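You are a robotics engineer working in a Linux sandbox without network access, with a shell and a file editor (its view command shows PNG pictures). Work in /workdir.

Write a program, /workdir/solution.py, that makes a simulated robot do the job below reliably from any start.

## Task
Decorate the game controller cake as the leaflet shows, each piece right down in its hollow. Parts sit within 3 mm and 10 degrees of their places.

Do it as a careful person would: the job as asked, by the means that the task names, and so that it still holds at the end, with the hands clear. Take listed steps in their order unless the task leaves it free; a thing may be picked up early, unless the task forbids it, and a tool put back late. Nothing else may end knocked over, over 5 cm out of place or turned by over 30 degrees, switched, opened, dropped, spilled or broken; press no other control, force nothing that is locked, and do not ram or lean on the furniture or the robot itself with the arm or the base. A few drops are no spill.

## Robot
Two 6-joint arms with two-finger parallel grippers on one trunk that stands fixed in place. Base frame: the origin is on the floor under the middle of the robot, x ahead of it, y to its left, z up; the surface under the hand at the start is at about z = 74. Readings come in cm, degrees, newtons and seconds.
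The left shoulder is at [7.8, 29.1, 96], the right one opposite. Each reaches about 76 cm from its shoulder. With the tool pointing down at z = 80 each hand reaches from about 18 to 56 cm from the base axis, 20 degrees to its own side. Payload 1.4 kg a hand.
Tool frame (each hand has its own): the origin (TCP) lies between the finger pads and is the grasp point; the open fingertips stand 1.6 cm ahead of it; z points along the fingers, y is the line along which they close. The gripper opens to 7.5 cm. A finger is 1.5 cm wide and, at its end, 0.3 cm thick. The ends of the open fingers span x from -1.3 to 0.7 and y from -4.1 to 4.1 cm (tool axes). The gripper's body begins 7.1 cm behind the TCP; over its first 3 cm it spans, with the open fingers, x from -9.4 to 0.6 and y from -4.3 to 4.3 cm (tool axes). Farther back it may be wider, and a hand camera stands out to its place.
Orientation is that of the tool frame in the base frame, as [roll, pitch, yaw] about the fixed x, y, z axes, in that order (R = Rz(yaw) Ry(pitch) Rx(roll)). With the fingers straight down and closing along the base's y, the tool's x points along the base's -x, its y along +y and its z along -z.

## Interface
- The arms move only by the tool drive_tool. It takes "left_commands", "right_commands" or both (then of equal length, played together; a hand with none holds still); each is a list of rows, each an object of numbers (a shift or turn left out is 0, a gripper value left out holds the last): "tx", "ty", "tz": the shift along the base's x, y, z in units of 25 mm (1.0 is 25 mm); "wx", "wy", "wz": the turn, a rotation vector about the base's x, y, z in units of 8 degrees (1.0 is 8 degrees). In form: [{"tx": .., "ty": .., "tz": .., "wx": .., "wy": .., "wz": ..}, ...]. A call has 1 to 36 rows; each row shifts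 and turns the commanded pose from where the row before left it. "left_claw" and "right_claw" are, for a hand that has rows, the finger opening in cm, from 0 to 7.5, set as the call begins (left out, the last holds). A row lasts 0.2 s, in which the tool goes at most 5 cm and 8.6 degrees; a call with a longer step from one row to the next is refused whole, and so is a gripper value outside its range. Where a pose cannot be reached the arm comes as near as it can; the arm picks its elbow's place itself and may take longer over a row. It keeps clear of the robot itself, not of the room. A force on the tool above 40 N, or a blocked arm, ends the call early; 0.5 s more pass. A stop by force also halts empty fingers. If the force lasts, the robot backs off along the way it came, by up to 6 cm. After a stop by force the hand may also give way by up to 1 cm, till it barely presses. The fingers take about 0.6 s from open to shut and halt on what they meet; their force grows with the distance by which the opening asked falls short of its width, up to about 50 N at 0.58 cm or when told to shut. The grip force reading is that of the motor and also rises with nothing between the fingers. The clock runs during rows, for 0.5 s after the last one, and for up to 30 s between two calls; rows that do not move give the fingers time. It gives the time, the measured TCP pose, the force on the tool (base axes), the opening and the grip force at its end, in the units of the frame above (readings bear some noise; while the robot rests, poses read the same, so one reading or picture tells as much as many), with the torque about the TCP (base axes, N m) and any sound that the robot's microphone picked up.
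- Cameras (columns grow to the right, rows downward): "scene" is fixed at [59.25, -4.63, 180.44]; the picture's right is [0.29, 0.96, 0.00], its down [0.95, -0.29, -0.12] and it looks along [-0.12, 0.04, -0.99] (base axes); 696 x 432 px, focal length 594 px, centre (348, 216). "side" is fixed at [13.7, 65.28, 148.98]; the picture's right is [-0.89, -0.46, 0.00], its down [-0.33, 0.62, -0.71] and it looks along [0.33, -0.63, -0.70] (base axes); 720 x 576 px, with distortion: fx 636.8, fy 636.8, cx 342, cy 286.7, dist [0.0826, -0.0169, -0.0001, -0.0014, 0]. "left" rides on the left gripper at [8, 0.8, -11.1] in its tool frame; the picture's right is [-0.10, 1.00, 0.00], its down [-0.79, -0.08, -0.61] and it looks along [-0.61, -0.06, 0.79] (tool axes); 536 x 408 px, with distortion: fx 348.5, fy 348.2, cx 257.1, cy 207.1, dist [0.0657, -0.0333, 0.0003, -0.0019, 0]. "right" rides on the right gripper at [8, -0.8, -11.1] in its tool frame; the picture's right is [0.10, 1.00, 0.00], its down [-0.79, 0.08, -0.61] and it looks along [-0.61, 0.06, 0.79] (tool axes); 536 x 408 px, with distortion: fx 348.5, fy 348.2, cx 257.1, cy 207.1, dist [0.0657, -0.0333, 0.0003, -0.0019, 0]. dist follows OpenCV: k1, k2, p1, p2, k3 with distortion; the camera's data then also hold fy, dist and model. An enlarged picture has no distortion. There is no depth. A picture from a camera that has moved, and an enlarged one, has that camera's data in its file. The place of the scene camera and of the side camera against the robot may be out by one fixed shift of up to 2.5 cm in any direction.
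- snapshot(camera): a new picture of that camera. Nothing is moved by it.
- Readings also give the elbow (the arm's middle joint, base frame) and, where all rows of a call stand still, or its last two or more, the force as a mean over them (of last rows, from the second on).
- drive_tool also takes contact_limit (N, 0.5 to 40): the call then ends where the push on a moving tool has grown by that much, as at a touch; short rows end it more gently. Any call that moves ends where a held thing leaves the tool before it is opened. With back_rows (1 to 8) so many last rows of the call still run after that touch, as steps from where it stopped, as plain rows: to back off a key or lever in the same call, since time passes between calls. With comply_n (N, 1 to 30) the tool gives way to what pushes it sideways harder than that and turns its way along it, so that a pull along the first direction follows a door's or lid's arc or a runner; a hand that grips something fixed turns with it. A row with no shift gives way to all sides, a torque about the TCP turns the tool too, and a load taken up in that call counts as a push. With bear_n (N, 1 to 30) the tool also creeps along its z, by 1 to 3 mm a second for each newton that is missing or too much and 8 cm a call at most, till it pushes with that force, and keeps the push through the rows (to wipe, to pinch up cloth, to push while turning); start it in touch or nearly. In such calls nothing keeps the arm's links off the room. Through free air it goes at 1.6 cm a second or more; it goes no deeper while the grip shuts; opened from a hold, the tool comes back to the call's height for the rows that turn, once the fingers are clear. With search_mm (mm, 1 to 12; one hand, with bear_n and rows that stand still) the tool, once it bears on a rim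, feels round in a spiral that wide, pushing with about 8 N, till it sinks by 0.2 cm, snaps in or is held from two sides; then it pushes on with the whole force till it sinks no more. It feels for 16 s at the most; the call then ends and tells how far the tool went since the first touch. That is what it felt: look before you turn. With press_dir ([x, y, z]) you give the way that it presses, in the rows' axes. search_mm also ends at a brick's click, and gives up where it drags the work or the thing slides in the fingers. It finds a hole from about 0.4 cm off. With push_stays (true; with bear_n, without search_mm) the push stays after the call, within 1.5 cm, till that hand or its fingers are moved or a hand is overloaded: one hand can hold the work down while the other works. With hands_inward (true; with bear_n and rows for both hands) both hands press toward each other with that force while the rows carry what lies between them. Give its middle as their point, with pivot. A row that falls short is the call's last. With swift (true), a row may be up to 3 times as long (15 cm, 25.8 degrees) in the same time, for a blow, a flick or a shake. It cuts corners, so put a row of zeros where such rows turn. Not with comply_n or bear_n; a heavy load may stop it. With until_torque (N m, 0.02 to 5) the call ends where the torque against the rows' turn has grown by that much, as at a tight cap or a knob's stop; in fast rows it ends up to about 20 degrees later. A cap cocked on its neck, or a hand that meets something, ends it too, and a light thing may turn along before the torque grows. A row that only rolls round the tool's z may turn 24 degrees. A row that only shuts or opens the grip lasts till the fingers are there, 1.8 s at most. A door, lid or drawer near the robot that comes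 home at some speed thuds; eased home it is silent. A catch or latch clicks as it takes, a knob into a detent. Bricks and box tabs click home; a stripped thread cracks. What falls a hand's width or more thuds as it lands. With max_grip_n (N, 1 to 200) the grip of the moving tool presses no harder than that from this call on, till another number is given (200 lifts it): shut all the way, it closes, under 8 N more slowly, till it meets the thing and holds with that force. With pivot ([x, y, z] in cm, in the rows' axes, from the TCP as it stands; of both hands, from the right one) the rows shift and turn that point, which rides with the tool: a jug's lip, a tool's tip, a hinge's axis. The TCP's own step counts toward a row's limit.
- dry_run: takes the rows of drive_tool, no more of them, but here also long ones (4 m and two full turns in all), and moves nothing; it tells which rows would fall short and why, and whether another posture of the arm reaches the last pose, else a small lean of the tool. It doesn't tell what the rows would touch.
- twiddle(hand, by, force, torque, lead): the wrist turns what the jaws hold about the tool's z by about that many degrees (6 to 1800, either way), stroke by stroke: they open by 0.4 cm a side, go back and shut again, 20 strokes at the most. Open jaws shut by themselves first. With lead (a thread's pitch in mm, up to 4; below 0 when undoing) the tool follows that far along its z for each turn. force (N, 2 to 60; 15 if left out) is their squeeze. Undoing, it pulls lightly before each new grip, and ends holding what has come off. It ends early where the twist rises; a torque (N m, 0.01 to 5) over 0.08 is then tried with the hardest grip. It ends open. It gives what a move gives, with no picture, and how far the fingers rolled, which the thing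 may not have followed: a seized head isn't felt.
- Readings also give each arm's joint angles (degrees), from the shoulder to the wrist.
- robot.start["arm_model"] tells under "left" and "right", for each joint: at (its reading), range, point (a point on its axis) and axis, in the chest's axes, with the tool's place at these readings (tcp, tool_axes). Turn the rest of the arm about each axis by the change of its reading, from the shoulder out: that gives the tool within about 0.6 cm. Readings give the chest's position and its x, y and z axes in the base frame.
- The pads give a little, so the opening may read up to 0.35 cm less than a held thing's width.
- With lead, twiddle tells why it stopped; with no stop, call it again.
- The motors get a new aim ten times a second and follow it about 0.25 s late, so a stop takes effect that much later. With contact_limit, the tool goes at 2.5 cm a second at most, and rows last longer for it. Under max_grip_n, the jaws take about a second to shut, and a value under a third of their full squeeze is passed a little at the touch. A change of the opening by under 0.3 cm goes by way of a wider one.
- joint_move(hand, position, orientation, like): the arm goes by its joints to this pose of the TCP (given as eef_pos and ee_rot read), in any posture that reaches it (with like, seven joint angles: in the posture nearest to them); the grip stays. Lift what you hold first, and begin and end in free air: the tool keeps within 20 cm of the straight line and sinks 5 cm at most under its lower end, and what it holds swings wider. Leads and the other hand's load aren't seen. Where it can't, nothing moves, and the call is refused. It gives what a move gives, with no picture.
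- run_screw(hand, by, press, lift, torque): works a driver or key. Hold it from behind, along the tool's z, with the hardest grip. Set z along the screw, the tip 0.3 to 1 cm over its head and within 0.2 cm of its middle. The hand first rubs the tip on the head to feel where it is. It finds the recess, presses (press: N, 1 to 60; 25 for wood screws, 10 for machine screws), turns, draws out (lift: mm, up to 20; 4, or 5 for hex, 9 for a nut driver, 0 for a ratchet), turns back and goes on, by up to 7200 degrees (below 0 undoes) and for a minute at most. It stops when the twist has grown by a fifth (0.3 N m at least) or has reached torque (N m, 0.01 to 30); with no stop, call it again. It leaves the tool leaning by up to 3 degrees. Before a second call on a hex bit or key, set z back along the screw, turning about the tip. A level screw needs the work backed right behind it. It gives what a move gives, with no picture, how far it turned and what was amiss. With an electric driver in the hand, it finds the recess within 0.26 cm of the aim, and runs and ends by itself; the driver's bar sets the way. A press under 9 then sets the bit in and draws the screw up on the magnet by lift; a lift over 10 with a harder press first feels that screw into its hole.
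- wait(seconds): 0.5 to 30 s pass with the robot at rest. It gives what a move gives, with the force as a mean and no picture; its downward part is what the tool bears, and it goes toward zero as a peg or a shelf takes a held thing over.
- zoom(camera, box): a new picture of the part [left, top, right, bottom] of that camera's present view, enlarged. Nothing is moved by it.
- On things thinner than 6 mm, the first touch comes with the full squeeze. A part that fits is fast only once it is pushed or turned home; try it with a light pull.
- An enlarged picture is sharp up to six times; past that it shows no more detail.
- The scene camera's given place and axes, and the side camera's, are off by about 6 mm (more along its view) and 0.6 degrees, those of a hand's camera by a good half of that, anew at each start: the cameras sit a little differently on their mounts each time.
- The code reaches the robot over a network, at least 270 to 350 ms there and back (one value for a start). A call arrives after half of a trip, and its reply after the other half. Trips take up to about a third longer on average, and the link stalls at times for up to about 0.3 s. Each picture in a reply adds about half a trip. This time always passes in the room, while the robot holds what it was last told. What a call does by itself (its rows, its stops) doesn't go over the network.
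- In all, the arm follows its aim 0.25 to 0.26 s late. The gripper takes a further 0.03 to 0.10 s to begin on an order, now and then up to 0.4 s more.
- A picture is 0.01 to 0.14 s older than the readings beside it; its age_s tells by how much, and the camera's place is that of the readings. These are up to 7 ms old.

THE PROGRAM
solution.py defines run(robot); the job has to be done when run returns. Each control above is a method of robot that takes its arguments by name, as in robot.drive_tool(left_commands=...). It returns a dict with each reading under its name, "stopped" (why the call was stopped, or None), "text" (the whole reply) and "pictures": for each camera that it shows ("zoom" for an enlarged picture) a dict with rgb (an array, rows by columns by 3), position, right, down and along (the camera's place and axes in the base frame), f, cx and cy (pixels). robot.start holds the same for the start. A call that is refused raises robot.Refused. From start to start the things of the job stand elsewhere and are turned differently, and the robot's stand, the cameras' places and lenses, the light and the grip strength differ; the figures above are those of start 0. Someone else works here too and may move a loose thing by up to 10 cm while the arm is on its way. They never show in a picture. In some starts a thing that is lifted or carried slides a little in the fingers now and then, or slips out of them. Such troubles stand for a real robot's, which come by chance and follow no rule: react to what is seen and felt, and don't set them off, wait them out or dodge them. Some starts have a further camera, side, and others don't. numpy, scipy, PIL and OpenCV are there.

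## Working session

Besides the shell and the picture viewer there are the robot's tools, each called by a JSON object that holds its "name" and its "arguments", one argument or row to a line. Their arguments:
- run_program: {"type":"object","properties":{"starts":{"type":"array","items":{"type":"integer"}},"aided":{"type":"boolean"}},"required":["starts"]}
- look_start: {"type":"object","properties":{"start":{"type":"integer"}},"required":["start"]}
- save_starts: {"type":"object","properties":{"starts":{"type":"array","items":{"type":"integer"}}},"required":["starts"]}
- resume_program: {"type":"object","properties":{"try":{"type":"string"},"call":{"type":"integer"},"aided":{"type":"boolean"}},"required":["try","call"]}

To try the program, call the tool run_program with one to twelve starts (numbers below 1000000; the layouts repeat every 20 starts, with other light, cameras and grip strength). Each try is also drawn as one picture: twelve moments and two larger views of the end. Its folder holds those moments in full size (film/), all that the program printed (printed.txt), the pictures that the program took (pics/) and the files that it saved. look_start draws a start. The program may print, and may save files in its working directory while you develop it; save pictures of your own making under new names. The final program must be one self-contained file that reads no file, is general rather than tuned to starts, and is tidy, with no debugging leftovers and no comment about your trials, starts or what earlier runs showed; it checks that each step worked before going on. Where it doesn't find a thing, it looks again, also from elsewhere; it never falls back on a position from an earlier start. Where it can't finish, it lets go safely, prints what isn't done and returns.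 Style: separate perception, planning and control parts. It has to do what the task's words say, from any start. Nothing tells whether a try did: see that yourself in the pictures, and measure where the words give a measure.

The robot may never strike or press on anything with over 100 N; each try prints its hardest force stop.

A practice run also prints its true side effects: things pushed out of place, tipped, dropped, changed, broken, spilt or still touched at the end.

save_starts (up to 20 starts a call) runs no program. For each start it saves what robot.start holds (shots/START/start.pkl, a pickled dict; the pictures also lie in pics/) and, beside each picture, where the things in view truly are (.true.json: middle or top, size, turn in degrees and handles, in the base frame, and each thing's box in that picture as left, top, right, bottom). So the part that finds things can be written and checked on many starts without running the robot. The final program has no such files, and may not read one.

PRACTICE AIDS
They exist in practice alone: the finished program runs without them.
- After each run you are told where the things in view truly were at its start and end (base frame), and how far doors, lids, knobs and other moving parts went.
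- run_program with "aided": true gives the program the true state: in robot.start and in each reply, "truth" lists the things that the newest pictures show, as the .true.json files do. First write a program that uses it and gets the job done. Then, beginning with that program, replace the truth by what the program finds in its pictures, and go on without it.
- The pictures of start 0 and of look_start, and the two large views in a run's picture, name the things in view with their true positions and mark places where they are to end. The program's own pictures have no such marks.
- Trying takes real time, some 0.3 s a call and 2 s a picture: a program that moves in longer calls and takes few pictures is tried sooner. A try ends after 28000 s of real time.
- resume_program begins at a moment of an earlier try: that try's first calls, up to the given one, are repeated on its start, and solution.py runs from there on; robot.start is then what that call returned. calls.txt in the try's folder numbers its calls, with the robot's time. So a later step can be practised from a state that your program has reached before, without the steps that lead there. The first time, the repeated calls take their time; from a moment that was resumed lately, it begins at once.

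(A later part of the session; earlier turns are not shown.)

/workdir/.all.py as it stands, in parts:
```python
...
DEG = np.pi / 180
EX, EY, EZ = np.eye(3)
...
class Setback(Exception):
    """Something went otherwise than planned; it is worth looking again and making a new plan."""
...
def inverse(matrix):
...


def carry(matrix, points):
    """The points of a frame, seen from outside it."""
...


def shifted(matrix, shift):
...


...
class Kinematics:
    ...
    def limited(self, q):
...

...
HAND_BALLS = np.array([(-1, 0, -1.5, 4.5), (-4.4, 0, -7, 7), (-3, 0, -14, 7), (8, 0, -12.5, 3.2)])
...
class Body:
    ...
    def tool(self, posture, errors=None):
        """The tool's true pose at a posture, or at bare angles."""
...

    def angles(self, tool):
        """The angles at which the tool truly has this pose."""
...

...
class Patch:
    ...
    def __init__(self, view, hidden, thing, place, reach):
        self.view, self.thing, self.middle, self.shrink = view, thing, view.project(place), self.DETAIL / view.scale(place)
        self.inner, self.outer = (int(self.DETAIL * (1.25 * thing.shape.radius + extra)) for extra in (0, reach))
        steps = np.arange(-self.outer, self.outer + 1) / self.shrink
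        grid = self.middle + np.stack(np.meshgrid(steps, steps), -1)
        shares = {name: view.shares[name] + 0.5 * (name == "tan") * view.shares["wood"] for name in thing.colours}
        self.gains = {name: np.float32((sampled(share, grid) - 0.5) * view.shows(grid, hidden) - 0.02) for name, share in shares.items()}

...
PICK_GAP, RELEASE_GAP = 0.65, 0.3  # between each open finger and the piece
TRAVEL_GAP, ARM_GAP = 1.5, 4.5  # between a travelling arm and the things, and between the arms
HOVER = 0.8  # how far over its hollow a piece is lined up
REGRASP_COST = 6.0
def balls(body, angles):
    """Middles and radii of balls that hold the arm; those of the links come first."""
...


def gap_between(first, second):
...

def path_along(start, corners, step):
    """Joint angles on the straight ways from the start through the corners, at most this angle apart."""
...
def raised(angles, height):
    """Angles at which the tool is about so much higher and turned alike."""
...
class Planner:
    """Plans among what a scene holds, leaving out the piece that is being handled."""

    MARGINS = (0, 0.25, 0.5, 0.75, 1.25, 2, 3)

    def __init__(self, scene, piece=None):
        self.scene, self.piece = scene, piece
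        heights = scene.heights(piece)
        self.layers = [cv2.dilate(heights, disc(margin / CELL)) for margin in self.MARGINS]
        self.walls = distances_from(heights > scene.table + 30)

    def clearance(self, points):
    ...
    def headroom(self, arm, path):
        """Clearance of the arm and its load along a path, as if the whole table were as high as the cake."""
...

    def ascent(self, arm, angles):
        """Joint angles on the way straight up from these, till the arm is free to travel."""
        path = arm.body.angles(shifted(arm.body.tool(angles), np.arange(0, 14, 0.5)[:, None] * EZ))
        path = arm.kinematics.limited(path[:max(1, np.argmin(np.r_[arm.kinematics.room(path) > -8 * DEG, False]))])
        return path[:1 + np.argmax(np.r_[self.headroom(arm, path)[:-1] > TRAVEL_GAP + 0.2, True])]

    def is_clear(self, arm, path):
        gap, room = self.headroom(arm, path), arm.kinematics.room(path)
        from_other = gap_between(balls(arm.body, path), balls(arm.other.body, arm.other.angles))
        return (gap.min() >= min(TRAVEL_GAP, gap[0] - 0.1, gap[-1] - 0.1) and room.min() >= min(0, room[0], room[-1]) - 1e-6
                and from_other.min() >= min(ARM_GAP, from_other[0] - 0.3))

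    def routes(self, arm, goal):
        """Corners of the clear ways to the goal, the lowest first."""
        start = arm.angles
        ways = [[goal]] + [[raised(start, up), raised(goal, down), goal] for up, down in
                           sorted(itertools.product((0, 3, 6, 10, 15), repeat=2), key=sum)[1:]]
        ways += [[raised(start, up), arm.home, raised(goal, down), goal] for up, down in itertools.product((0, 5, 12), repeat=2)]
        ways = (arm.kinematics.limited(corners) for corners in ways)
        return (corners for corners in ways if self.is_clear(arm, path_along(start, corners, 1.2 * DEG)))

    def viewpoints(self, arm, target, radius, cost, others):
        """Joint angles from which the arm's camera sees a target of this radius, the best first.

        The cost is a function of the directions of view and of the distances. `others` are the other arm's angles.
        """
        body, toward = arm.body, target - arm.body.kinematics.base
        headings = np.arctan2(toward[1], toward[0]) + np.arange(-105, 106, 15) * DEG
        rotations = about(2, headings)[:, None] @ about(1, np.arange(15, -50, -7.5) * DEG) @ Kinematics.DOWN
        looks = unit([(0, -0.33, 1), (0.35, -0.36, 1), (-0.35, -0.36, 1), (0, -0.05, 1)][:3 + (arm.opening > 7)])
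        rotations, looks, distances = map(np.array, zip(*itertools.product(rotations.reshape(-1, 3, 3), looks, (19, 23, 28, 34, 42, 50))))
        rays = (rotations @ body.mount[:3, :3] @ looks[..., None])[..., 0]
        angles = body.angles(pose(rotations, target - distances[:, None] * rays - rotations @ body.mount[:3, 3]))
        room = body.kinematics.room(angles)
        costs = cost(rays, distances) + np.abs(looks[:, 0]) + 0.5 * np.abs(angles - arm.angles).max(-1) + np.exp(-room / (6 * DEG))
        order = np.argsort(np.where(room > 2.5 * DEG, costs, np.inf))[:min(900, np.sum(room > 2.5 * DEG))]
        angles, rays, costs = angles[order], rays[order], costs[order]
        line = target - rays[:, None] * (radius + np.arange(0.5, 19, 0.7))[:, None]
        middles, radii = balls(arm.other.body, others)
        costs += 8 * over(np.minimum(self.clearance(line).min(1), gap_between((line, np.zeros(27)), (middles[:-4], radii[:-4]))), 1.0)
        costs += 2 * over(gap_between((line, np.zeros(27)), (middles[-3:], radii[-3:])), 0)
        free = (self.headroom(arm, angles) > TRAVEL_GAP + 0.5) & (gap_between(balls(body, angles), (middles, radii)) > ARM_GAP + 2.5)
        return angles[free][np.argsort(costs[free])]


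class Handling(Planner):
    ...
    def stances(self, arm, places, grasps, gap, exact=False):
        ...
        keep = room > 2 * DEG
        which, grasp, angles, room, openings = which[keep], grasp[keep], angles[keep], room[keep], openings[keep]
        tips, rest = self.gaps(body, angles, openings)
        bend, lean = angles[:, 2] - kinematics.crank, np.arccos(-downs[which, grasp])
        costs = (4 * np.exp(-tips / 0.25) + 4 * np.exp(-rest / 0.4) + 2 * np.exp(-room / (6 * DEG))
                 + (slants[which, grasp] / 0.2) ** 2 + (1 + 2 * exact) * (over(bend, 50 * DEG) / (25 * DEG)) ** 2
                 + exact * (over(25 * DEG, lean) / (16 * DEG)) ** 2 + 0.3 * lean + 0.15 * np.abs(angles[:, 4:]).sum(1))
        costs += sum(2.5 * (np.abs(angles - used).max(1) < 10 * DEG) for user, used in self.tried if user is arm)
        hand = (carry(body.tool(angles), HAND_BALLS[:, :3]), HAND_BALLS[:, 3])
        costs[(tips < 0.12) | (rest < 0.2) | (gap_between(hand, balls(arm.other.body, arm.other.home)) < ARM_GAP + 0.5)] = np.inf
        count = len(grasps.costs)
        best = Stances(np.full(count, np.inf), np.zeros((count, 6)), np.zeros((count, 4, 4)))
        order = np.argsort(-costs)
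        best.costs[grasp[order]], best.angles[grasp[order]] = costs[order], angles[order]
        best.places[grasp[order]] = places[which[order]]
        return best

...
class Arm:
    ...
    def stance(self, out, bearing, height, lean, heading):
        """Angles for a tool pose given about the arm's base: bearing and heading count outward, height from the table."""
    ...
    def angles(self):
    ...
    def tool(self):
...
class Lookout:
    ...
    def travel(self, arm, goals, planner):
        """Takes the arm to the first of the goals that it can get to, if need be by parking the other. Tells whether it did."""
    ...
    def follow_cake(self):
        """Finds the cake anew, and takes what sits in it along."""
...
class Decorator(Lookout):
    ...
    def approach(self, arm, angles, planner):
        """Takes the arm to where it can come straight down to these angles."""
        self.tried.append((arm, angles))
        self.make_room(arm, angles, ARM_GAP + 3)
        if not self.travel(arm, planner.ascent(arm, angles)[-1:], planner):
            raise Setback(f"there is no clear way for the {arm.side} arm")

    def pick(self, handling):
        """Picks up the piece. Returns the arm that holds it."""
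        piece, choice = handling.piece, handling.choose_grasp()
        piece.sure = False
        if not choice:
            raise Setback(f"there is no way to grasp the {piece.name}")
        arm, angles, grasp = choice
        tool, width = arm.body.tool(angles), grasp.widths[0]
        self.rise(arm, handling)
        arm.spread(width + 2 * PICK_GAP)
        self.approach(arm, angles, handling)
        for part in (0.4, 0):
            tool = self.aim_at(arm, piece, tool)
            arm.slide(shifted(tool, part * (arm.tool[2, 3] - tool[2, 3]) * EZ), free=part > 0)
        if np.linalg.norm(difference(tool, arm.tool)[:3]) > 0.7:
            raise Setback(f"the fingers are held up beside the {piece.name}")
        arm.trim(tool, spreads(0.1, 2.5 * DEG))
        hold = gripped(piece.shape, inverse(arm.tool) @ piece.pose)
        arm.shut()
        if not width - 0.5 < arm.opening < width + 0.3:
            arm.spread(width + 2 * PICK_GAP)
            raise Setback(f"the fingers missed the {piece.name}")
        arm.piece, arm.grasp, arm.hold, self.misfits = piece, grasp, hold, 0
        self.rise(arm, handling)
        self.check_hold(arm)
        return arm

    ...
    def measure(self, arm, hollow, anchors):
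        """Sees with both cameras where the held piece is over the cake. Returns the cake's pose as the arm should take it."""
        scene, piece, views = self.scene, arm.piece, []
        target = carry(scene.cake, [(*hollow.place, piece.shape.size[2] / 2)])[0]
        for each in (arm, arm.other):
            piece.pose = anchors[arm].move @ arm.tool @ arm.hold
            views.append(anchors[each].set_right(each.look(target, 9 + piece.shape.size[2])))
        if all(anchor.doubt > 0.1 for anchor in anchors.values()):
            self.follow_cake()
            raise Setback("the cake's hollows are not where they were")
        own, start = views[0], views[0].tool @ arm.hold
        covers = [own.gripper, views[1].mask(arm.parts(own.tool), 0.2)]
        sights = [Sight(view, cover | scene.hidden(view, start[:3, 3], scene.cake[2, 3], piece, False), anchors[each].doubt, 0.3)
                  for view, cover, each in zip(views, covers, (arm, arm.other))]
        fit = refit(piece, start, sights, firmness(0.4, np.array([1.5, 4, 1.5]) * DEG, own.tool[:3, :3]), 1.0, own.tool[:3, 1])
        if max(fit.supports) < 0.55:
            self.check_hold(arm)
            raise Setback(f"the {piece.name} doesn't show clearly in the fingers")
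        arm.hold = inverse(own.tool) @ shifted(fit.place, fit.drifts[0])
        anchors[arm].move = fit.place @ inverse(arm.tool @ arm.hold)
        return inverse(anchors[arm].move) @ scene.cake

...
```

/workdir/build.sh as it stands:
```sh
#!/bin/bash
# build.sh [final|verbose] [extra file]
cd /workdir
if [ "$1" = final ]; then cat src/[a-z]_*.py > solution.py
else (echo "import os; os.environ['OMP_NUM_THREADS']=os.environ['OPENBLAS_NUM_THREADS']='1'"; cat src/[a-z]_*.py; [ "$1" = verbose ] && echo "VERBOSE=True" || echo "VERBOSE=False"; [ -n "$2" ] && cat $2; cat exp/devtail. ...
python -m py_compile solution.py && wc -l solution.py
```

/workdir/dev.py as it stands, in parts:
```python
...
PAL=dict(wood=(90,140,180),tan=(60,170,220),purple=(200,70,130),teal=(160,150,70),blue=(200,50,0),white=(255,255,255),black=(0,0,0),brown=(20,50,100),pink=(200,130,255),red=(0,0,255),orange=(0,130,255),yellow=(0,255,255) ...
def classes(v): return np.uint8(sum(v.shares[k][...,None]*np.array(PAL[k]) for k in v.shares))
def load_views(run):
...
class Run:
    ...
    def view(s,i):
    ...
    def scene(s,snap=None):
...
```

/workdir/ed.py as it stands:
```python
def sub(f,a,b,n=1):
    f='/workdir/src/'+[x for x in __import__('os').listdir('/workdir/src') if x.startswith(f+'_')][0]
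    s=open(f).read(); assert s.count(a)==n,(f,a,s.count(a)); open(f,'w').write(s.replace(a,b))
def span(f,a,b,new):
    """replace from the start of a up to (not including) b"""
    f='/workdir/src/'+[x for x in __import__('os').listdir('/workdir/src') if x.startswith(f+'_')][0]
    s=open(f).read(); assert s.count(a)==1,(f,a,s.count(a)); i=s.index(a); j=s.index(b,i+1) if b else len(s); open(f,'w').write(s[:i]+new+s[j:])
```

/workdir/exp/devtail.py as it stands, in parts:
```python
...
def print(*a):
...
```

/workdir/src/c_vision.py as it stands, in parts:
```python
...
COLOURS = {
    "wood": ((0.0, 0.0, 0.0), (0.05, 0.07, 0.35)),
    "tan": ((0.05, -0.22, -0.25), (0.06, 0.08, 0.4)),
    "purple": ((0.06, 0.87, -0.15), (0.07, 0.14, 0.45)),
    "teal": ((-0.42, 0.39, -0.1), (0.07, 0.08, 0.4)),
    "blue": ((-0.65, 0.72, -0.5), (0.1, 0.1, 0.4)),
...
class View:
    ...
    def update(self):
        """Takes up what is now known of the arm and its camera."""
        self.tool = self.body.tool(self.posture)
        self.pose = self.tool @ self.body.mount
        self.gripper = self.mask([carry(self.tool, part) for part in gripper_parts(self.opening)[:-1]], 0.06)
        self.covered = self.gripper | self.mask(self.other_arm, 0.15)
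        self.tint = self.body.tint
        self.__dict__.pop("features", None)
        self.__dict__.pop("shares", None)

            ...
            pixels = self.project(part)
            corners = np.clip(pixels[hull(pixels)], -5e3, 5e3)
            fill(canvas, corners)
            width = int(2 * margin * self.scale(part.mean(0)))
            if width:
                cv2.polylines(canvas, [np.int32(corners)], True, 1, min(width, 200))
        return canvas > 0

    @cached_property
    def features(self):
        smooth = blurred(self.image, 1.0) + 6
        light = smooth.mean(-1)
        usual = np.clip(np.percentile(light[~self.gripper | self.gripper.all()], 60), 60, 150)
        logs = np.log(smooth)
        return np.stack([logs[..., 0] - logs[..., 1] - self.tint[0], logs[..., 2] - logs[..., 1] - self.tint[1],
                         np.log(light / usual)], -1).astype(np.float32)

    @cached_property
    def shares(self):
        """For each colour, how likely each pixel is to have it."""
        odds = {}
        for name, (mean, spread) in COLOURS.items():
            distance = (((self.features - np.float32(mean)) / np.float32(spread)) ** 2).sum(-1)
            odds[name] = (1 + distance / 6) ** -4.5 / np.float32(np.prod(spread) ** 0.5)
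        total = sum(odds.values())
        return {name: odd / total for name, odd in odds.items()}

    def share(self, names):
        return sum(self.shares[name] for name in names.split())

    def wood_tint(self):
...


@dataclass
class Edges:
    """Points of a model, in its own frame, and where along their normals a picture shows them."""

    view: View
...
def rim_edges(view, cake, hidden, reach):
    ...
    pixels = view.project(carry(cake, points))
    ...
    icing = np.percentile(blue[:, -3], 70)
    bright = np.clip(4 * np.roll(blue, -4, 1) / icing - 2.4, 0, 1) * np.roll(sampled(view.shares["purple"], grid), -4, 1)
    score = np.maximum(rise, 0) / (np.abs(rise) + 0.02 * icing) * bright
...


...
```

```bash
cd /workdir; python - <<'E'
from ed import *
# memory: shares as bytes
sub('c','''        self.__dict__.pop("features", None)
''','')
sub('c','''    @cached_property
    def features(self):''','''    def features(self):''')
span('c','''    @cached_property
    def shares(self):''','''

@dataclass
class Edges''','''    @cached_property
    def shares(self):
        """For each colour, how likely each pixel is to have it, from 0 to 255."""
        features, odds = self.features(), {}
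        for name, (mean, spread) in COLOURS.items():
            distance = (((features - np.float32(mean)) / np.float32(spread)) ** 2).sum(-1)
            odds[name] = (1 + distance / 6) ** -4.5 / np.float32(np.prod(spread) ** 0.5)
        total = sum(odds.values())
        return {name: np.uint8(255 * (odd / total) + 0.5) for name, odd in odds.items()}

    def share(self, names):
        """How likely each pixel is to have one of the colours, from 0 to 1."""
        return sum(np.float32(self.shares[name]) for name in names.split()) / 255

    def wood_tint(self):
        return self.tint + np.median(self.features()[(self.share("wood") > 0.5) & ~self.gripper, :2], 0)
''')
sub('c','view.shares["purple"]','view.share("purple")',2)
sub('e','''view.shares[name] + 0.5 * (name == "tan") * view.shares["wood"]''','''view.share(name) + 0.5 * (name == "tan") * view.share("wood")''')
# ascent and routes
sub('g','''TRAVEL_GAP, ARM_GAP = 1.5, 4.5  # between a travelling arm and the things, and between the arms
''','''TRAVEL_GAP, CRUISE_GAP = 1.5, 2.5  # between a travelling arm and the things, at the ends of its way and in between
ARM_GAP = 4.5  # between the arms
''')
sub('g','MARGINS = (0, 0.25, 0.5, 0.75, 1.25, 2, 3)','MARGINS = (0, 0.25, 0.5, 0.75, 1.25, 2, 3, 4)')
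span('g','''    def ascent(self, arm, angles):''','''    def routes(''','''    def ascent(self, arm, angles):
        """Joint angles on the way up from these till the arm is free to travel.

        The way is straight as far as the joints allow that with ease, and goes on about the shoulder.
        """
        kinematics, heights = arm.kinematics, np.arange(0.5, 14, 0.5)[:, None]
        path = arm.body.angles(shifted(arm.body.tool(angles), heights * EZ))
        easy = (kinematics.room(path) > -0.5 * DEG) & ((path[:, 2] - kinematics.crank > 33 * DEG) | (heights[:, 0] < 3))
        count = np.argmin(np.r_[easy, False])
        path = np.vstack([angles, path[:count]])
        path = kinematics.limited(np.vstack([path, raised(path[-1], heights[:len(heights) - count])]))
        return path[:1 + np.argmax(np.r_[self.headroom(arm, path)[:-1] > TRAVEL_GAP + 0.2, True])]

    def is_clear(self, arm, path):
        """Whether a path keeps off the things and the other arm. Only near its ends may it be as close as they are."""
        gap, room, places = self.headroom(arm, path), arm.kinematics.room(path), arm.body.tool(path)[:, :2, 3]
        runs = np.linalg.norm(places[:, None] - places[[0, -1]], axis=-1)
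        needed = np.minimum(np.minimum(gap[[0, -1]], TRAVEL_GAP) - 0.1 + 0.15 * runs, CRUISE_GAP).min(1)
        from_other = gap_between(balls(arm.body, path), balls(arm.other.body, arm.other.angles))
        return (np.all(gap >= needed) and room.min() >= min(0, room[0], room[-1]) - 1e-6
                and from_other.min() >= min(ARM_GAP, from_other[0] - 0.3))

''')
sub('g','''        hand = (carry(body.tool(angles), HAND_BALLS[:, :3]), HAND_BALLS[:, 3])
        costs[(tips < 0.12) | (rest < 0.2) | (gap_between(hand, balls(arm.other.body, arm.other.home)) < ARM_GAP + 0.5)] = np.inf
''','''        hand, parked = carry(body.tool(angles), HAND_BALLS[:, :3]), balls(arm.other.body, arm.other.home)
        from_other = np.min([gap_between((hand + height * EZ, HAND_BALLS[:, 3]), parked) for height in (0, 5, 10)], 0)
        costs[(tips < 0.12) | (rest < 0.2) | (from_other < ARM_GAP + 0.5)] = np.inf
''')
E
sed -i 's/v.shares\[k\]\[...,None\]/v.share(k)[...,None]/' dev.py
cat > t37.py <<'E'
from dev import *
# replay the routes of recorded swings with the present planner; and the height errors at the ends of moves
class FakeArm(Arm):
    def __init__(s,side,body):
        s.side,s.body,s.kinematics=side,body,body.kinematics; s.slack=np.zeros(6); s.opening=7.5; s.piece=None; s.home=s.stance(18,5,24,5,5); s.read=s.home
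if __name__=='__main__':
  Z=[];N=[];t=time.time()
  for run in sys.argv[1:]:
    R=Run(run); A={h:FakeArm(h,R.B[h]) for h in R.B}; A['left'].other,A['right'].other=A['right'],A['left']
    P=Planner(R.scene())
    for m in R.moves:
        a=A[m['side']]; a.read=m['start']
        if m['by']=='swing' and m['n']>10:
            goal=m['corners'][-1]
            r=next(P.routes(a,goal),None)
            if r is None: print(run,m['n'],m['side'],'NO ROUTE',P.headroom(a,np.array([m['start'],goal])),len(m['corners']))
            else: N.append((len(m['corners']),len(r),len(path_along(m['start'],m['corners'],2*DEG)),len(path_along(m['start'],r,2*DEG))))
        if m['by'] in('swing','rise'): Z.append((a.body.tool(m['end'])[2,3]-a.body.tool(m['corners'][-1])[2,3],(m['end'][2]-a.kinematics.crank)/DEG,m['by']=='rise'))
        a.read=m['end']
  N=np.array(N);Z=np.array(Z); print(N.mean(0),np.bincount(N[:,1]),time.time()-t)
  for r in(0,1):
    for lo,hi in((0,30),(30,45),(45,70),(70,180)):
        z=Z[(Z[:,2]==r)&(Z[:,1]>=lo)&(Z[:,1]<hi),0]
        if len(z): print(r,lo,hi,len(z),'mean %.2f sd %.2f min %.2f'%(z.mean(),z.std(),z.min()))
E
python t37.py runs/022_start{0,1,13,15,17,19} runs/023_start{42,44,56} runs/020_start9
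```

```text
runs/022_start0 76 right NO ROUTE [3.32 1.57] 1
runs/022_start15 22 left NO ROUTE [2.57 3.32] 1
runs/023_start56 71 left NO ROUTE [2.14 2.77] 4
runs/020_start9 39 right NO ROUTE [2.3  3.32] 1
runs/020_start9 50 right NO ROUTE [3.32 3.32] 1
runs/020_start9 61 right NO ROUTE [3.32 3.32] 1
runs/020_start9 70 left NO ROUTE [3.32 3.32] 1
runs/020_start9 89 right NO ROUTE [3.32 3.32] 1
runs/020_start9 106 left NO ROUTE [3.32 3.32] 1
runs/020_start9 114 right NO ROUTE [3.32 3.32] 1
runs/020_start9 114 right NO ROUTE [3.32 3.32] 1
runs/020_start9 114 right NO ROUTE [3.32 3.32] 1
runs/020_start9 138 left NO ROUTE [2.25 2.07] 3
runs/020_start9 144 left NO ROUTE [ 2.57 -0.25] 1
runs/020_start9 160 right NO ROUTE [3.32 3.32] 1
runs/020_start9 177 right NO ROUTE [3.32 3.32] 1
[ 1.35  1.49 31.57 32.04] [  0 596   0 186   4] 20.8127498626709
0 0 30 19 mean -0.02 sd 0.37 min -0.67
0 30 45 98 mean -0.04 sd 0.31 min -1.34
0 45 70 230 mean -0.05 sd 0.25 min -1.44
0 70 180 603 mean -0.04 sd 0.23 min -2.42
1 0 30 10 mean -0.39 sd 0.29 min -1.07
1 30 45 76 mean -0.09 sd 0.25 min -0.63
1 45 70 95 mean -0.15 sd 0.35 min -3.15
1 70 180 114 mean 0.02 sd 0.15 min -0.37
```

```bash
cd /workdir; cat > t38.py <<'E'
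from t37 import *
for run in sys.argv[1:]:
    R=Run(run); A={h:FakeArm(h,R.B[h]) for h in R.B}; A['left'].other,A['right'].other=A['right'],A['left']
    P=Planner(R.scene())
    for m in R.moves:
        a=A[m['side']]; a.read=m['start']
        if m['by']=='swing' and m['n']>10:
            goal=m['corners'][-1]
            r=next(P.routes(a,goal),None)
            if r is None:
                path=path_along(m['start'],m['corners'],1.2*DEG)
                print(run,m['n'],m['side'],'gap',P.headroom(a,path)[::4],'\n room',a.kinematics.room(path).min()/DEG,'other',gap_between(balls(a.body,path),balls(a.other.body,a.other.angles))[::4])
        if m['by'] in('swing','rise'):
            z=a.body.tool(m['end'])[2,3]-a.body.tool(m['corners'][-1])[2,3]
            if z<-.8: print(run,m['n'],m['side'],m['by'],'z %.2f'%z,(m['end']-m['corners'][-1])/DEG,m['corners'][-1]/DEG,m['adrift'])
        a.read=m['end']
E
python t38.py runs/022_start{0,1,13,15,17,19} runs/023_start{42,44,56}; python - <<'E'
import sys; sys.argv=['x']
from dev import *
R=Run('runs/023_start42'); k=R.B['left'].kinematics; print(k.low/DEG,k.high/DEG,k.crank/DEG)
E
```

```text
runs/022_start0 76 right gap [3.32 3.32 3.32 3.32 3.32 3.32 3.32 3.32 3.32 3.32 3.32 3.32 3.32 3.32 3.12 2.17 1.57 1.57] 
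 room 12.603557832835927 other [48.14 48.43 47.33 45.97 44.52 43.   41.41 39.76 38.06 36.32 34.56 32.78 31.01 29.26 27.56 25.91 24.35 22.91]
runs/022_start13 117 right swing z -1.05 [ 0.08  1.01  0.11  0.45 -0.52 -0.19] [49.41 53.47 60.61 32.18 -6.05 -1.89] False
runs/022_start15 22 left gap [2.57 2.5  1.57 1.57 1.57 1.57 1.6  2.23 2.6  2.85 2.75 3.1  3.32] 
 room 28.468092519521136 other [40.71 41.6  42.54 43.53 44.56 45.63 46.75 47.9  49.08 49.22 49.33 49.45 49.56]
runs/022_start17 20 left swing z -0.89 [ 0.16  0.48  0.96  0.28 -0.11 -0.37] [ 21.32  58.19  52.01  54.42 -38.52 -66.8 ] False
runs/022_start19 55 left swing z -1.34 [ 0.14  1.1   0.27  0.43  0.29 -0.12] [10.79 58.44 55.83 30.78  0.38 -2.47] False
runs/023_start42 23 left swing z -0.94 [ 0.26  1.01 -0.12  0.53 -0.37  0.19] [  3.5   37.08  95.5    5.15 -13.36 -16.13] False
runs/023_start56 71 left gap [2.14 2.34 2.57 1.57 1.57 2.07 2.65 3.32 3.32 3.32 3.32 3.32 3.32 3.32 3.32 3.32 3.32 3.32 3.32 3.32 3.32 3.32 3.32 3.32 3.32 3.32 3.32 3.32 3.32 3.32 3.32 3.32 3.32
 3.32 3.04] 
 room 12.879779103465204 other [46.43 46.07 45.58 45.09 44.59 44.1  43.61 43.14 42.68 42.25 41.84 41.46 41.12 40.82 40.47 40.06 39.72 39.46 39.27 39.17 39.42 39.74 40.14 40.42 40.64 40.92 41.27 41.67
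 42.13 42.58 43.   43.43 43.91 44.12 44.34]
[-171.    -86.     31.73  -86.    -86.   -116.  ] [146. 116. 173.  86.  86. 116.] 13.734631734959919
```

```bash
cd /workdir; python - <<'E'
from ed import *
sub('g','''    def is_clear(self, arm, path):
        """Whether a path keeps off the things and the other arm. Only near its ends may it be as close as they are."""''','''    def is_clear(self, arm, path, margin):
        """Whether a path keeps off the other arm, and off the things by a margin that narrows only toward its ends."""''')
sub('g','0.15 * runs, CRUISE_GAP).min(1)','0.15 * runs, margin).min(1)')
span('g','''        """Corners of the clear ways to the goal, the lowest first."""''','''    def viewpoints(''','''        """Corners of the clear ways to the goal: first those with room to spare, and of these the lowest."""
        start = arm.angles
        ways = [[goal]] + [[raised(start, up), raised(goal, down), goal] for up, down in
                           sorted(itertools.product((0, 3, 6, 10, 15), repeat=2), key=sum)[1:]]
        ways += [[raised(start, up), arm.home, raised(goal, down), goal] for up, down in itertools.product((0, 5, 12), repeat=2)]
        return (corners for margin in (CRUISE_GAP, TRAVEL_GAP) for corners in map(arm.kinematics.limited, ways)
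                if self.is_clear(arm, path_along(start, corners, 1.2 * DEG), margin))

''')
sub('i','''            raise Setback(f"the fingers are held up beside the {piece.name}")''','''            self.follow_cake()
            raise Setback(f"the fingers are held up beside the {piece.name}")''')
sub('i','''            raise Setback(f"there is no clear way for the {arm.side} arm")''','''            self.tried += 2 * self.tried[-1:]
            raise Setback(f"there is no clear way for the {arm.side} arm")''')
E
python t38.py runs/022_start{0,15} runs/023_start56 | grep gap
cat > t39.py <<'E'
from t37 import *
R=Run('runs/023_start54'); A={h:FakeArm(h,R.B[h]) for h in R.B}; A['left'].other,A['right'].other=A['right'],A['left']
e=[e for e in R.of('locate') if e['views'][-1]['n']==40][0]; sc=R.scene(e['scene']); cross=[p for p in sc.pieces if p.name=='cross'][0]
P=Planner(sc,cross); a=A['left']; M=[m for m in R.moves if m['side']=='left' and m['n'] in(42,43) and m['by'] in('rise','swing')]
a.read=M[0]['start']; a.opening=4.9; a.piece=cross; a.hold=inverse(a.tool)@cross.pose
path=P.ascent(a,a.angles); print(a.body.tool(path)[:,:3,3],P.headroom(a,path))
for q in (path[-1],M[2]['start']):
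    a.read=q; r=next(P.routes(a,M[2]['corners'][-1])); print(a.body.tool(r)[:,:3,3],P.headroom(a,path_along(q,r,4*DEG)))
E
python t39.py
```

```text
[[62.77 30.57 77.  ]
 [62.77 30.57 77.5 ]
 [62.77 30.57 78.  ]
 [62.77 30.57 78.5 ]
 [62.77 30.57 79.  ]
 [62.77 30.57 79.5 ]
 [62.69 30.57 80.08]
 [62.6  30.56 80.67]
 [62.51 30.55 81.25]
 [62.4  30.54 81.83]
 [62.29 30.53 82.41]
 [62.18 30.52 82.99]
 [62.05 30.51 83.57]
 [61.92 30.5  84.15]
 [61.78 30.49 84.72]
 [61.64 30.47 85.3 ]] [-6.11 -5.61 -5.11 -4.61 -4.11 -3.61 -3.03 -2.45 -1.86 -1.28 -0.7  -0.12  0.46  1.04  1.61  2.19]
[[60.63 30.38 88.7 ]
 [30.71 -6.21 86.02]
 [31.02 -6.65 84.14]] [2.19 3.32 3.32 3.32 3.32 3.32 3.32 3.32 3.32 3.32 3.32 3.32 3.32 3.32 3.32 3.32 3.32 3.32 3.32 3.32 3.32 3.32 3.32 2.57 2.57 2.1 ]
[[58.69 30.23 86.42]
 [30.71 -6.21 86.02]
 [31.02 -6.65 84.14]] [-0.52  1.26  3.02  2.99  2.97  2.95  2.94  2.93  2.93  2.94  2.94  2.96  2.98  3.    3.03  3.07  3.11  3.16  3.21  3.28  3.32  3.32  3.32  3.32  3.32  3.32  3.32  2.57
  2.57  2.1 ]
```

```bash
cd /workdir; ./build.sh dev; rm -rf runs/023_start{43,45,46,48,51,52}; df -h /workdir | tail -1; (while true; do echo $(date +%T) $(free -m | awk '/Mem/{print $3}') $(ps -eo rss --sort=-rss | sed -n 2p); sleep 20; done > /tmp/mem.log 2>&1 &)
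```

```text
2371 solution.py
/dev/vda        252G  2.5G   79G   4% /
```

{"name": "run_program", "arguments": {
  "starts": [43,45,46,48,51,52,54],
  "aided": true
}}

```text
start 43: the program ran to its end; ended at 1038 s after 487 calls; force stops 0; side effects: none; picture: runs/024_start43/film.png
truly, at the start (base frame, cm): controller cake middle [46.6, 4.4, 77.0], turned -178.0 degrees; pink sugar button middle [52.2, -11.6, 75.9], turned 118.0 degrees; green sugar button middle [38.0, -10.5, 75.0], turned -31.0 degrees; yellow sugar button middle [55.4, -26.8, 75.0], turned 63.0 degrees; orange sugar button middle [60.1, -26.4, 75.0], turned -31.0 degrees; sugar cross middle [53.4, 53.0, 74.9], turned -43.0 degrees; sugar bar middle [44.7, 49.4, 74.9], turned -8.0 degrees; chocolate thumb stick middle [36.1, 30.5, 76.4], turned 93.0 degrees; sugar bar middle [36.4, 19.6, 74.9], turned 62.0 degrees; chocolate thumb stick middle [62.3, 21.7, 76.4], turned 30.0 degrees; stick board middle [51.5, 34.6, 75.4], turned -88.0 degrees; red sugar button middle [46.5, -20.5, 75.9], turned 90.0 degrees; button board middle [51.5, -16.5, 74.5], turned -90.0 degrees
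truly, at the end (base frame, cm): controller cake middle [46.6, 4.4, 77.0], turned -178.0 degrees; pink sugar button middle [38.0, -0.9, 80.3], turned -131.0 degrees; green sugar button middle [35.3, 1.6, 80.3], turned 7.0 degrees; yellow sugar button middle [37.8, 4.1, 80.4], turned -75.0 degrees; orange sugar button middle [40.3, 1.7, 80.3], turned 69.0 degrees; sugar cross middle [55.5, 2.3, 80.3], turned -88.0 degrees; sugar bar middle [44.7, 0.8, 80.3], turned 3.0 degrees; chocolate thumb stick middle [42.4, 6.7, 80.4], turned 59.0 degrees; sugar bar middle [48.7, 1.0, 80.3], turned 3.0 degrees; chocolate thumb stick middle [50.4, 6.9, 80.4], turned 14.0 degrees; red sugar button middle [46.5, -20.5, 75.9], turned 90.0 degrees; stick board middle [51.5, 34.6, 75.4], turned -88.0 degrees; button board middle [51.5, -16.5, 74.5], turned -90.0 degrees
[135] All pieces are in place.

start 45: the program ran to its end; ended at 881 s after 431 calls; force stops 0; side effects: none; picture: runs/024_start45/film.png
truly, at the start (base frame, cm): controller cake middle [47.2, 5.2, 77.0], turned -90.0 degrees; pink sugar button middle [62.8, -14.9, 75.0], turned 132.0 degrees; green sugar button middle [59.5, -20.4, 75.9], turned -84.0 degrees; yellow sugar button middle [62.8, -24.5, 75.0], turned -170.0 degrees; orange sugar button middle [55.3, -34.6, 75.0], turned -72.0 degrees; sugar cross middle [48.7, 44.2, 75.6], turned 151.0 degrees; sugar bar middle [38.6, 34.1, 74.9], turned 78.0 degrees; chocolate thumb stick middle [52.7, 26.4, 77.4], turned -179.0 degrees; sugar bar middle [40.8, 42.6, 75.4], turned -12.0 degrees; chocolate thumb stick middle [56.7, 46.0, 76.4], turned -10.0 degrees; red sugar button middle [46.5, -25.5, 75.9], turned 90.0 degrees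; button board middle [51.5, -21.5, 74.5], turned -90.0 degrees; stick board middle [51.5, 34.5, 75.4], turned -90.0 degrees
truly, at the end (base frame, cm): controller cake middle [47.2, 5.2, 77.0], turned -90.0 degrees; pink sugar button middle [52.0, -3.7, 80.3], turned 138.0 degrees; green sugar button middle [49.4, -6.2, 80.3], turned -67.0 degrees; yellow sugar button middle [47.0, -3.7, 80.4], turned -176.0 degrees; orange sugar button middle [49.6, -1.1, 80.3], turned -34.0 degrees; sugar cross middle [49.7, 13.9, 80.3], turned 90.0 degrees; sugar bar middle [50.9, 7.1, 80.3], turned -91.0 degrees; chocolate thumb stick middle [44.9, 9.2, 80.4], turned 144.0 degrees; sugar bar middle [50.7, 3.2, 80.3], turned 88.0 degrees; chocolate thumb stick middle [44.9, 1.2, 80.4], turned -55.0 degrees; red sugar button middle [46.5, -25.5, 75.9], turned 90.0 degrees; stick board middle [51.5, 34.5, 75.4], turned -90.0 degrees; button board middle [51.5, -21.5, 74.5], turned -90.0 degrees
[127] All pieces are in place.

start 46: the program ran to its end; ended at 943 s after 496 calls; force stops 0; side effects: none; picture: runs/024_start46/film.png
truly, at the start (base frame, cm): controller cake middle [52.5, -4.6, 77.0], turned -87.0 degrees; pink sugar button middle [40.3, -32.2, 75.0], turned 27.0 degrees; green sugar button middle [36.0, -18.4, 75.0], turned -110.0 degrees; yellow sugar button middle [50.3, -25.6, 75.9], turned 63.0 degrees; orange sugar button middle [63.3, -25.3, 75.0], turned 10.0 degrees; sugar cross middle [54.6, 36.5, 74.9], turned 24.0 degrees; sugar bar middle [40.4, 25.7, 74.6], turned -16.0 degrees; chocolate thumb stick middle [45.9, 35.0, 76.4], turned -41.0 degrees; sugar bar middle [38.8, -5.3, 74.9], turned -110.0 degrees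; chocolate thumb stick middle [35.9, 8.1, 76.4], turned 103.0 degrees; red sugar button middle [46.5, -35.5, 75.9], turned 90.0 degrees; button board middle [51.5, -31.5, 74.5], turned -90.0 degrees; stick board middle [51.5, 24.5, 75.4], turned -90.0 degrees
truly, at the end (base frame, cm): controller cake middle [52.5, -4.6, 77.0], turned -87.0 degrees; pink sugar button middle [40.3, -32.2, 75.0], turned 27.0 degrees; green sugar button middle [36.0, -18.4, 75.0], turned -110.0 degrees; yellow sugar button middle [50.3, -25.6, 75.9], turned 63.0 degrees; orange sugar button middle [63.3, -25.3, 75.0], turned 10.0 degrees; sugar cross middle [54.4, 4.4, 80.3], turned 93.0 degrees; sugar bar middle [40.4, 25.7, 74.6], turned -16.0 degrees; chocolate thumb stick middle [45.9, 35.0, 76.4], turned -41.0 degrees; sugar bar middle [56.2, -6.5, 80.3], turned -86.0 degrees; chocolate thumb stick middle [35.9, 8.1, 76.4], turned 103.0 degrees; red sugar button middle [46.5, -35.5, 75.9], turned 90.0 degrees; button board middle [51.5, -31.5, 74.5], turned -90.0 degrees; stick board middle [51.5, 24.5, 75.4], turned -90.0 degrees
[64] bar: there is no way to grasp the bar
[66] bar: there is no way to grasp the bar
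[68] bar: there is no way to grasp the bar
[70] bar: there is no way to grasp the bar
[72] bar: there is no way to grasp the bar
[74] bar: there is no way to grasp the bar
[76] bar: there is no way to grasp the bar
[78] bar: there is no way to grasp the bar
[80] bar: there is no way to grasp the bar
[82] bar: there is no way to grasp the bar
[84] bar: there is no way to grasp the bar
[86] bar: there is no way to grasp the bar
[88] bar: there is no way to grasp the bar
[90] bar: there is no way to grasp the bar
[92] bar: there is no way to grasp the bar
[94] bar: there is no way to grasp the bar
[96] bar: there is no way to grasp the bar
[98] bar: there is no way to grasp the bar
[100] bar: there is no way to grasp the bar
[102] bar: there is no way to grasp the bar
[104] bar: there is no way to grasp the bar
[106] bar: there is no way to grasp the bar
[108] bar: there is no way to grasp the bar
[110] bar: there is no way to grasp the bar
[112] bar: there is no way to grasp the bar
[114] bar: there is no way to grasp the bar
[116] bar: there is no way to grasp the bar
[118] bar: there is no way to grasp the bar
[120] bar: there is no way to grasp the bar
[122] bar: there is no way to grasp the bar
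[124] bar: there is no way to grasp the bar
[126] bar: there is no way to grasp the bar
[128] bar: there is no way to grasp the bar
[130] bar: there is no way to grasp the bar
[132] bar: there is no way to grasp the bar
[134] bar: there is no way to grasp the bar
[136] bar: there is no way to grasp the bar
[138] bar: there is no way to grasp the bar
[140] bar: there is no way to grasp the bar
[142] bar: there is no way to grasp the bar
[144] bar: there is no way to grasp the bar
[146] bar: there is no way to grasp the bar
[148] bar: there is no way to grasp the bar
[150] bar: there is no way to grasp the bar
[152] bar: there is no way to grasp the bar
[154] bar: there is no way to grasp the bar
[156] bar: there is no way to grasp the bar
[158] bar: there is no way to grasp the bar
[158] Not in place: bar, orange button, pink button, green button, yellow button, stick, stick

start 48: the program ran to its end; ended at 936 s after 457 calls; force stops 0; side effects: none; picture: runs/024_start48/film.png
truly, at the start (base frame, cm): controller cake middle [51.7, 7.0, 77.0], turned -91.0 degrees; pink sugar button middle [38.1, -20.9, 75.0], turned 111.0 degrees; green sugar button middle [36.6, -5.9, 75.0], turned 109.0 degrees; yellow sugar button middle [59.7, -29.8, 75.9], turned -172.0 degrees; orange sugar button middle [62.5, -20.2, 75.0], turned -3.0 degrees; sugar cross middle [47.2, 46.3, 74.9], turned 31.0 degrees; sugar bar middle [36.9, 5.6, 74.9], turned 32.0 degrees; chocolate thumb stick middle [36.6, 26.3, 76.4], turned -146.0 degrees; sugar bar middle [59.6, 37.2, 75.9], turned -105.0 degrees; chocolate thumb stick middle [52.3, 37.0, 77.4], turned -37.0 degrees; stick board middle [51.5, 34.5, 75.4], turned -90.0 degrees; red sugar button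 middle [46.5, -25.5, 75.9], turned 90.0 degrees; button board middle [51.5, -21.5, 74.5], turned -90.0 degrees
truly, at the end (base frame, cm): controller cake middle [51.7, 7.0, 77.0], turned -91.0 degrees; pink sugar button middle [56.5, -1.9, 80.3], turned 124.0 degrees; green sugar button middle [54.0, -4.3, 80.3], turned 106.0 degrees; yellow sugar button middle [51.5, -1.8, 80.4], turned -136.0 degrees; orange sugar button middle [54.0, 0.6, 80.3], turned 4.0 degrees; sugar cross middle [54.2, 15.8, 80.3], turned 90.0 degrees; sugar bar middle [55.3, 9.0, 80.3], turned 90.0 degrees; chocolate thumb stick middle [49.3, 11.1, 80.4], turned -159.0 degrees; sugar bar middle [55.2, 5.0, 80.3], turned -90.0 degrees; chocolate thumb stick middle [49.2, 3.0, 80.4], turned -76.0 degrees; red sugar button middle [46.5, -25.5, 75.9], turned 90.0 degrees; stick board middle [51.5, 34.5, 75.4], turned -90.0 degrees; button board middle [51.5, -21.5, 74.5], turned -90.0 degrees
[134] All pieces are in place.

start 51: the program ran to its end; ended at 1111 s after 538 calls; force stops 0; side effects: none; picture: runs/024_start51/film.png
truly, at the start (base frame, cm): controller cake middle [51.5, -8.5, 77.0], turned -90.0 degrees; pink sugar button middle [42.8, -39.9, 75.9], turned -170.0 degrees; green sugar button middle [59.6, -32.4, 75.9], turned -136.0 degrees; yellow sugar button middle [64.2, -39.9, 75.0], turned -143.0 degrees; orange sugar button middle [56.2, -26.4, 75.0], turned -178.0 degrees; sugar cross middle [63.6, 28.6, 74.9], turned 124.0 degrees; sugar bar middle [36.3, 6.8, 74.9], turned -99.0 degrees; chocolate thumb stick middle [39.1, 19.8, 76.4], turned 131.0 degrees; sugar bar middle [53.3, 29.6, 74.6], turned -9.0 degrees; chocolate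 thumb stick middle [46.2, 11.2, 77.4], turned -96.0 degrees; stick board middle [51.5, 19.5, 75.4], turned -90.0 degrees; red sugar button middle [46.5, -40.5, 75.9], turned 90.0 degrees; button board middle [51.5, -36.5, 74.5], turned -90.0 degrees
truly, at the end (base frame, cm): controller cake middle [51.5, -8.5, 77.0], turned -90.0 degrees; pink sugar button middle [56.3, -17.4, 80.3], turned -145.0 degrees; green sugar button middle [53.8, -19.8, 80.3], turned -128.0 degrees; yellow sugar button middle [51.4, -17.3, 80.4], turned -111.0 degrees; orange sugar button middle [53.8, -14.8, 80.3], turned 52.0 degrees; sugar cross middle [53.9, 0.2, 80.3], turned 90.0 degrees; sugar bar middle [55.1, -6.5, 80.3], turned -91.0 degrees; chocolate thumb stick middle [49.2, -12.5, 80.4], turned 92.0 degrees; sugar bar middle [55.1, -10.6, 80.3], turned -90.0 degrees; chocolate thumb stick middle [49.2, -4.6, 80.4], turned -109.0 degrees; red sugar button middle [46.5, -40.5, 75.9], turned 90.0 degrees; button board middle [51.5, -36.5, 74.5], turned -90.0 degrees; stick board middle [51.5, 19.5, 75.4], turned -90.0 degrees
[147] All pieces are in place.

start 52: the program ran to its end; ended at 1048 s after 498 calls; force stops 0; side effects: none; picture: runs/024_start52/film.png
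truly, at the start (base frame, cm): controller cake middle [52.4, -7.5, 77.0], turned -93.0 degrees; pink sugar button middle [56.2, -48.1, 75.0], turned -55.0 degrees; green sugar button middle [58.6, -42.8, 75.9], turned 10.0 degrees; yellow sugar button middle [61.2, -46.6, 75.0], turned -136.0 degrees; orange sugar button middle [53.0, -30.9, 75.9], turned -169.0 degrees; sugar cross middle [48.9, 31.9, 74.9], turned -87.0 degrees; sugar bar middle [36.5, -16.2, 74.9], turned -59.0 degrees; chocolate thumb stick middle [48.0, 15.7, 77.4], turned 139.0 degrees; sugar bar middle [41.0, 20.3, 75.4], turned 148.0 degrees; chocolate thumb stick middle [36.8, 10.8, 76.4], turned 175.0 degrees; red sugar button middle [46.5, -40.5, 75.9], turned 90.0 degrees; stick board middle [51.5, 19.5, 75.4], turned -90.0 degrees; button board middle [51.5, -36.5, 74.5], turned -90.0 degrees
truly, at the end (base frame, cm): controller cake middle [52.4, -7.5, 77.0], turned -93.0 degrees; pink sugar button middle [56.9, -16.5, 80.3], turned -12.0 degrees; green sugar button middle [54.1, -18.9, 80.3], turned 24.0 degrees; yellow sugar button middle [51.9, -16.2, 80.4], turned -102.0 degrees; orange sugar button middle [54.4, -13.9, 80.3], turned -149.0 degrees; sugar cross middle [55.3, 1.2, 80.3], turned -3.0 degrees; sugar bar middle [56.1, -5.7, 80.3], turned -94.0 degrees; chocolate thumb stick middle [50.2, -3.3, 80.4], turned 122.0 degrees; sugar bar middle [55.9, -9.6, 80.3], turned 87.0 degrees; chocolate thumb stick middle [49.9, -11.3, 80.4], turned 148.0 degrees; red sugar button middle [46.5, -40.5, 75.9], turned 90.0 degrees; button board middle [51.5, -36.5, 74.5], turned -90.0 degrees; stick board middle [51.5, 19.5, 75.4], turned -90.0 degrees
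[138] All pieces are in place.

start 54: the program ran to its end; ended at 1171 s after 576 calls; force stops 0; side effects: none; picture: runs/024_start54/film.png
truly, at the start (base frame, cm): controller cake middle [51.9, 0.8, 77.0], turned -87.0 degrees; pink sugar button middle [62.1, -34.9, 75.0], turned 32.0 degrees; green sugar button middle [53.8, -18.4, 75.9], turned 11.0 degrees; yellow sugar button middle [54.7, -32.6, 75.9], turned -156.0 degrees; orange sugar button middle [43.3, -26.9, 75.9], turned -163.0 degrees; sugar cross middle [61.4, 31.2, 75.8], turned 154.0 degrees; sugar bar middle [49.8, 41.2, 74.9], turned 109.0 degrees; chocolate thumb stick middle [56.3, 41.0, 76.4], turned 69.0 degrees; sugar bar middle [35.6, 22.2, 74.9], turned 27.0 degrees; chocolate thumb stick middle [36.4, 16.4, 76.4], turned -70.0 degrees; red sugar button middle [46.5, -30.5, 75.9], turned 90.0 degrees; button board middle [51.5, -26.5, 74.5], turned -90.0 degrees; stick board middle [51.5, 29.5, 75.4], turned -90.0 degrees; folded blue t-shirt middle [49.2, 77.1, 77.1], turned -89.0 degrees; folded navy t-shirt middle [49.5, 77.5, 75.0], turned -91.0 degrees
truly, at the end (base frame, cm): controller cake middle [51.9, 0.8, 77.0], turned -87.0 degrees; pink sugar button middle [57.1, -7.8, 80.3], turned 56.0 degrees; green sugar button middle [54.8, -10.3, 80.3], turned 20.0 degrees; yellow sugar button middle [52.2, -7.9, 80.4], turned -140.0 degrees; orange sugar button middle [54.5, -5.4, 80.3], turned -170.0 degrees; sugar cross middle [53.8, 9.7, 80.3], turned -177.0 degrees; sugar bar middle [55.3, 3.0, 80.3], turned 94.0 degrees; chocolate thumb stick middle [49.4, 4.7, 80.4], turned -49.0 degrees; sugar bar middle [55.6, -1.1, 80.3], turned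 94.0 degrees; chocolate thumb stick middle [49.8, -3.3, 80.4], turned -86.0 degrees; red sugar button middle [46.4, -30.5, 75.9], turned 90.0 degrees; stick board middle [51.5, 29.5, 75.4], turned -90.0 degrees; button board middle [51.5, -26.5, 74.5], turned -90.0 degrees
[127] stick: the stick is no longer where it was
[150] stick: the place is out of reach
[154] All pieces are in place.
```

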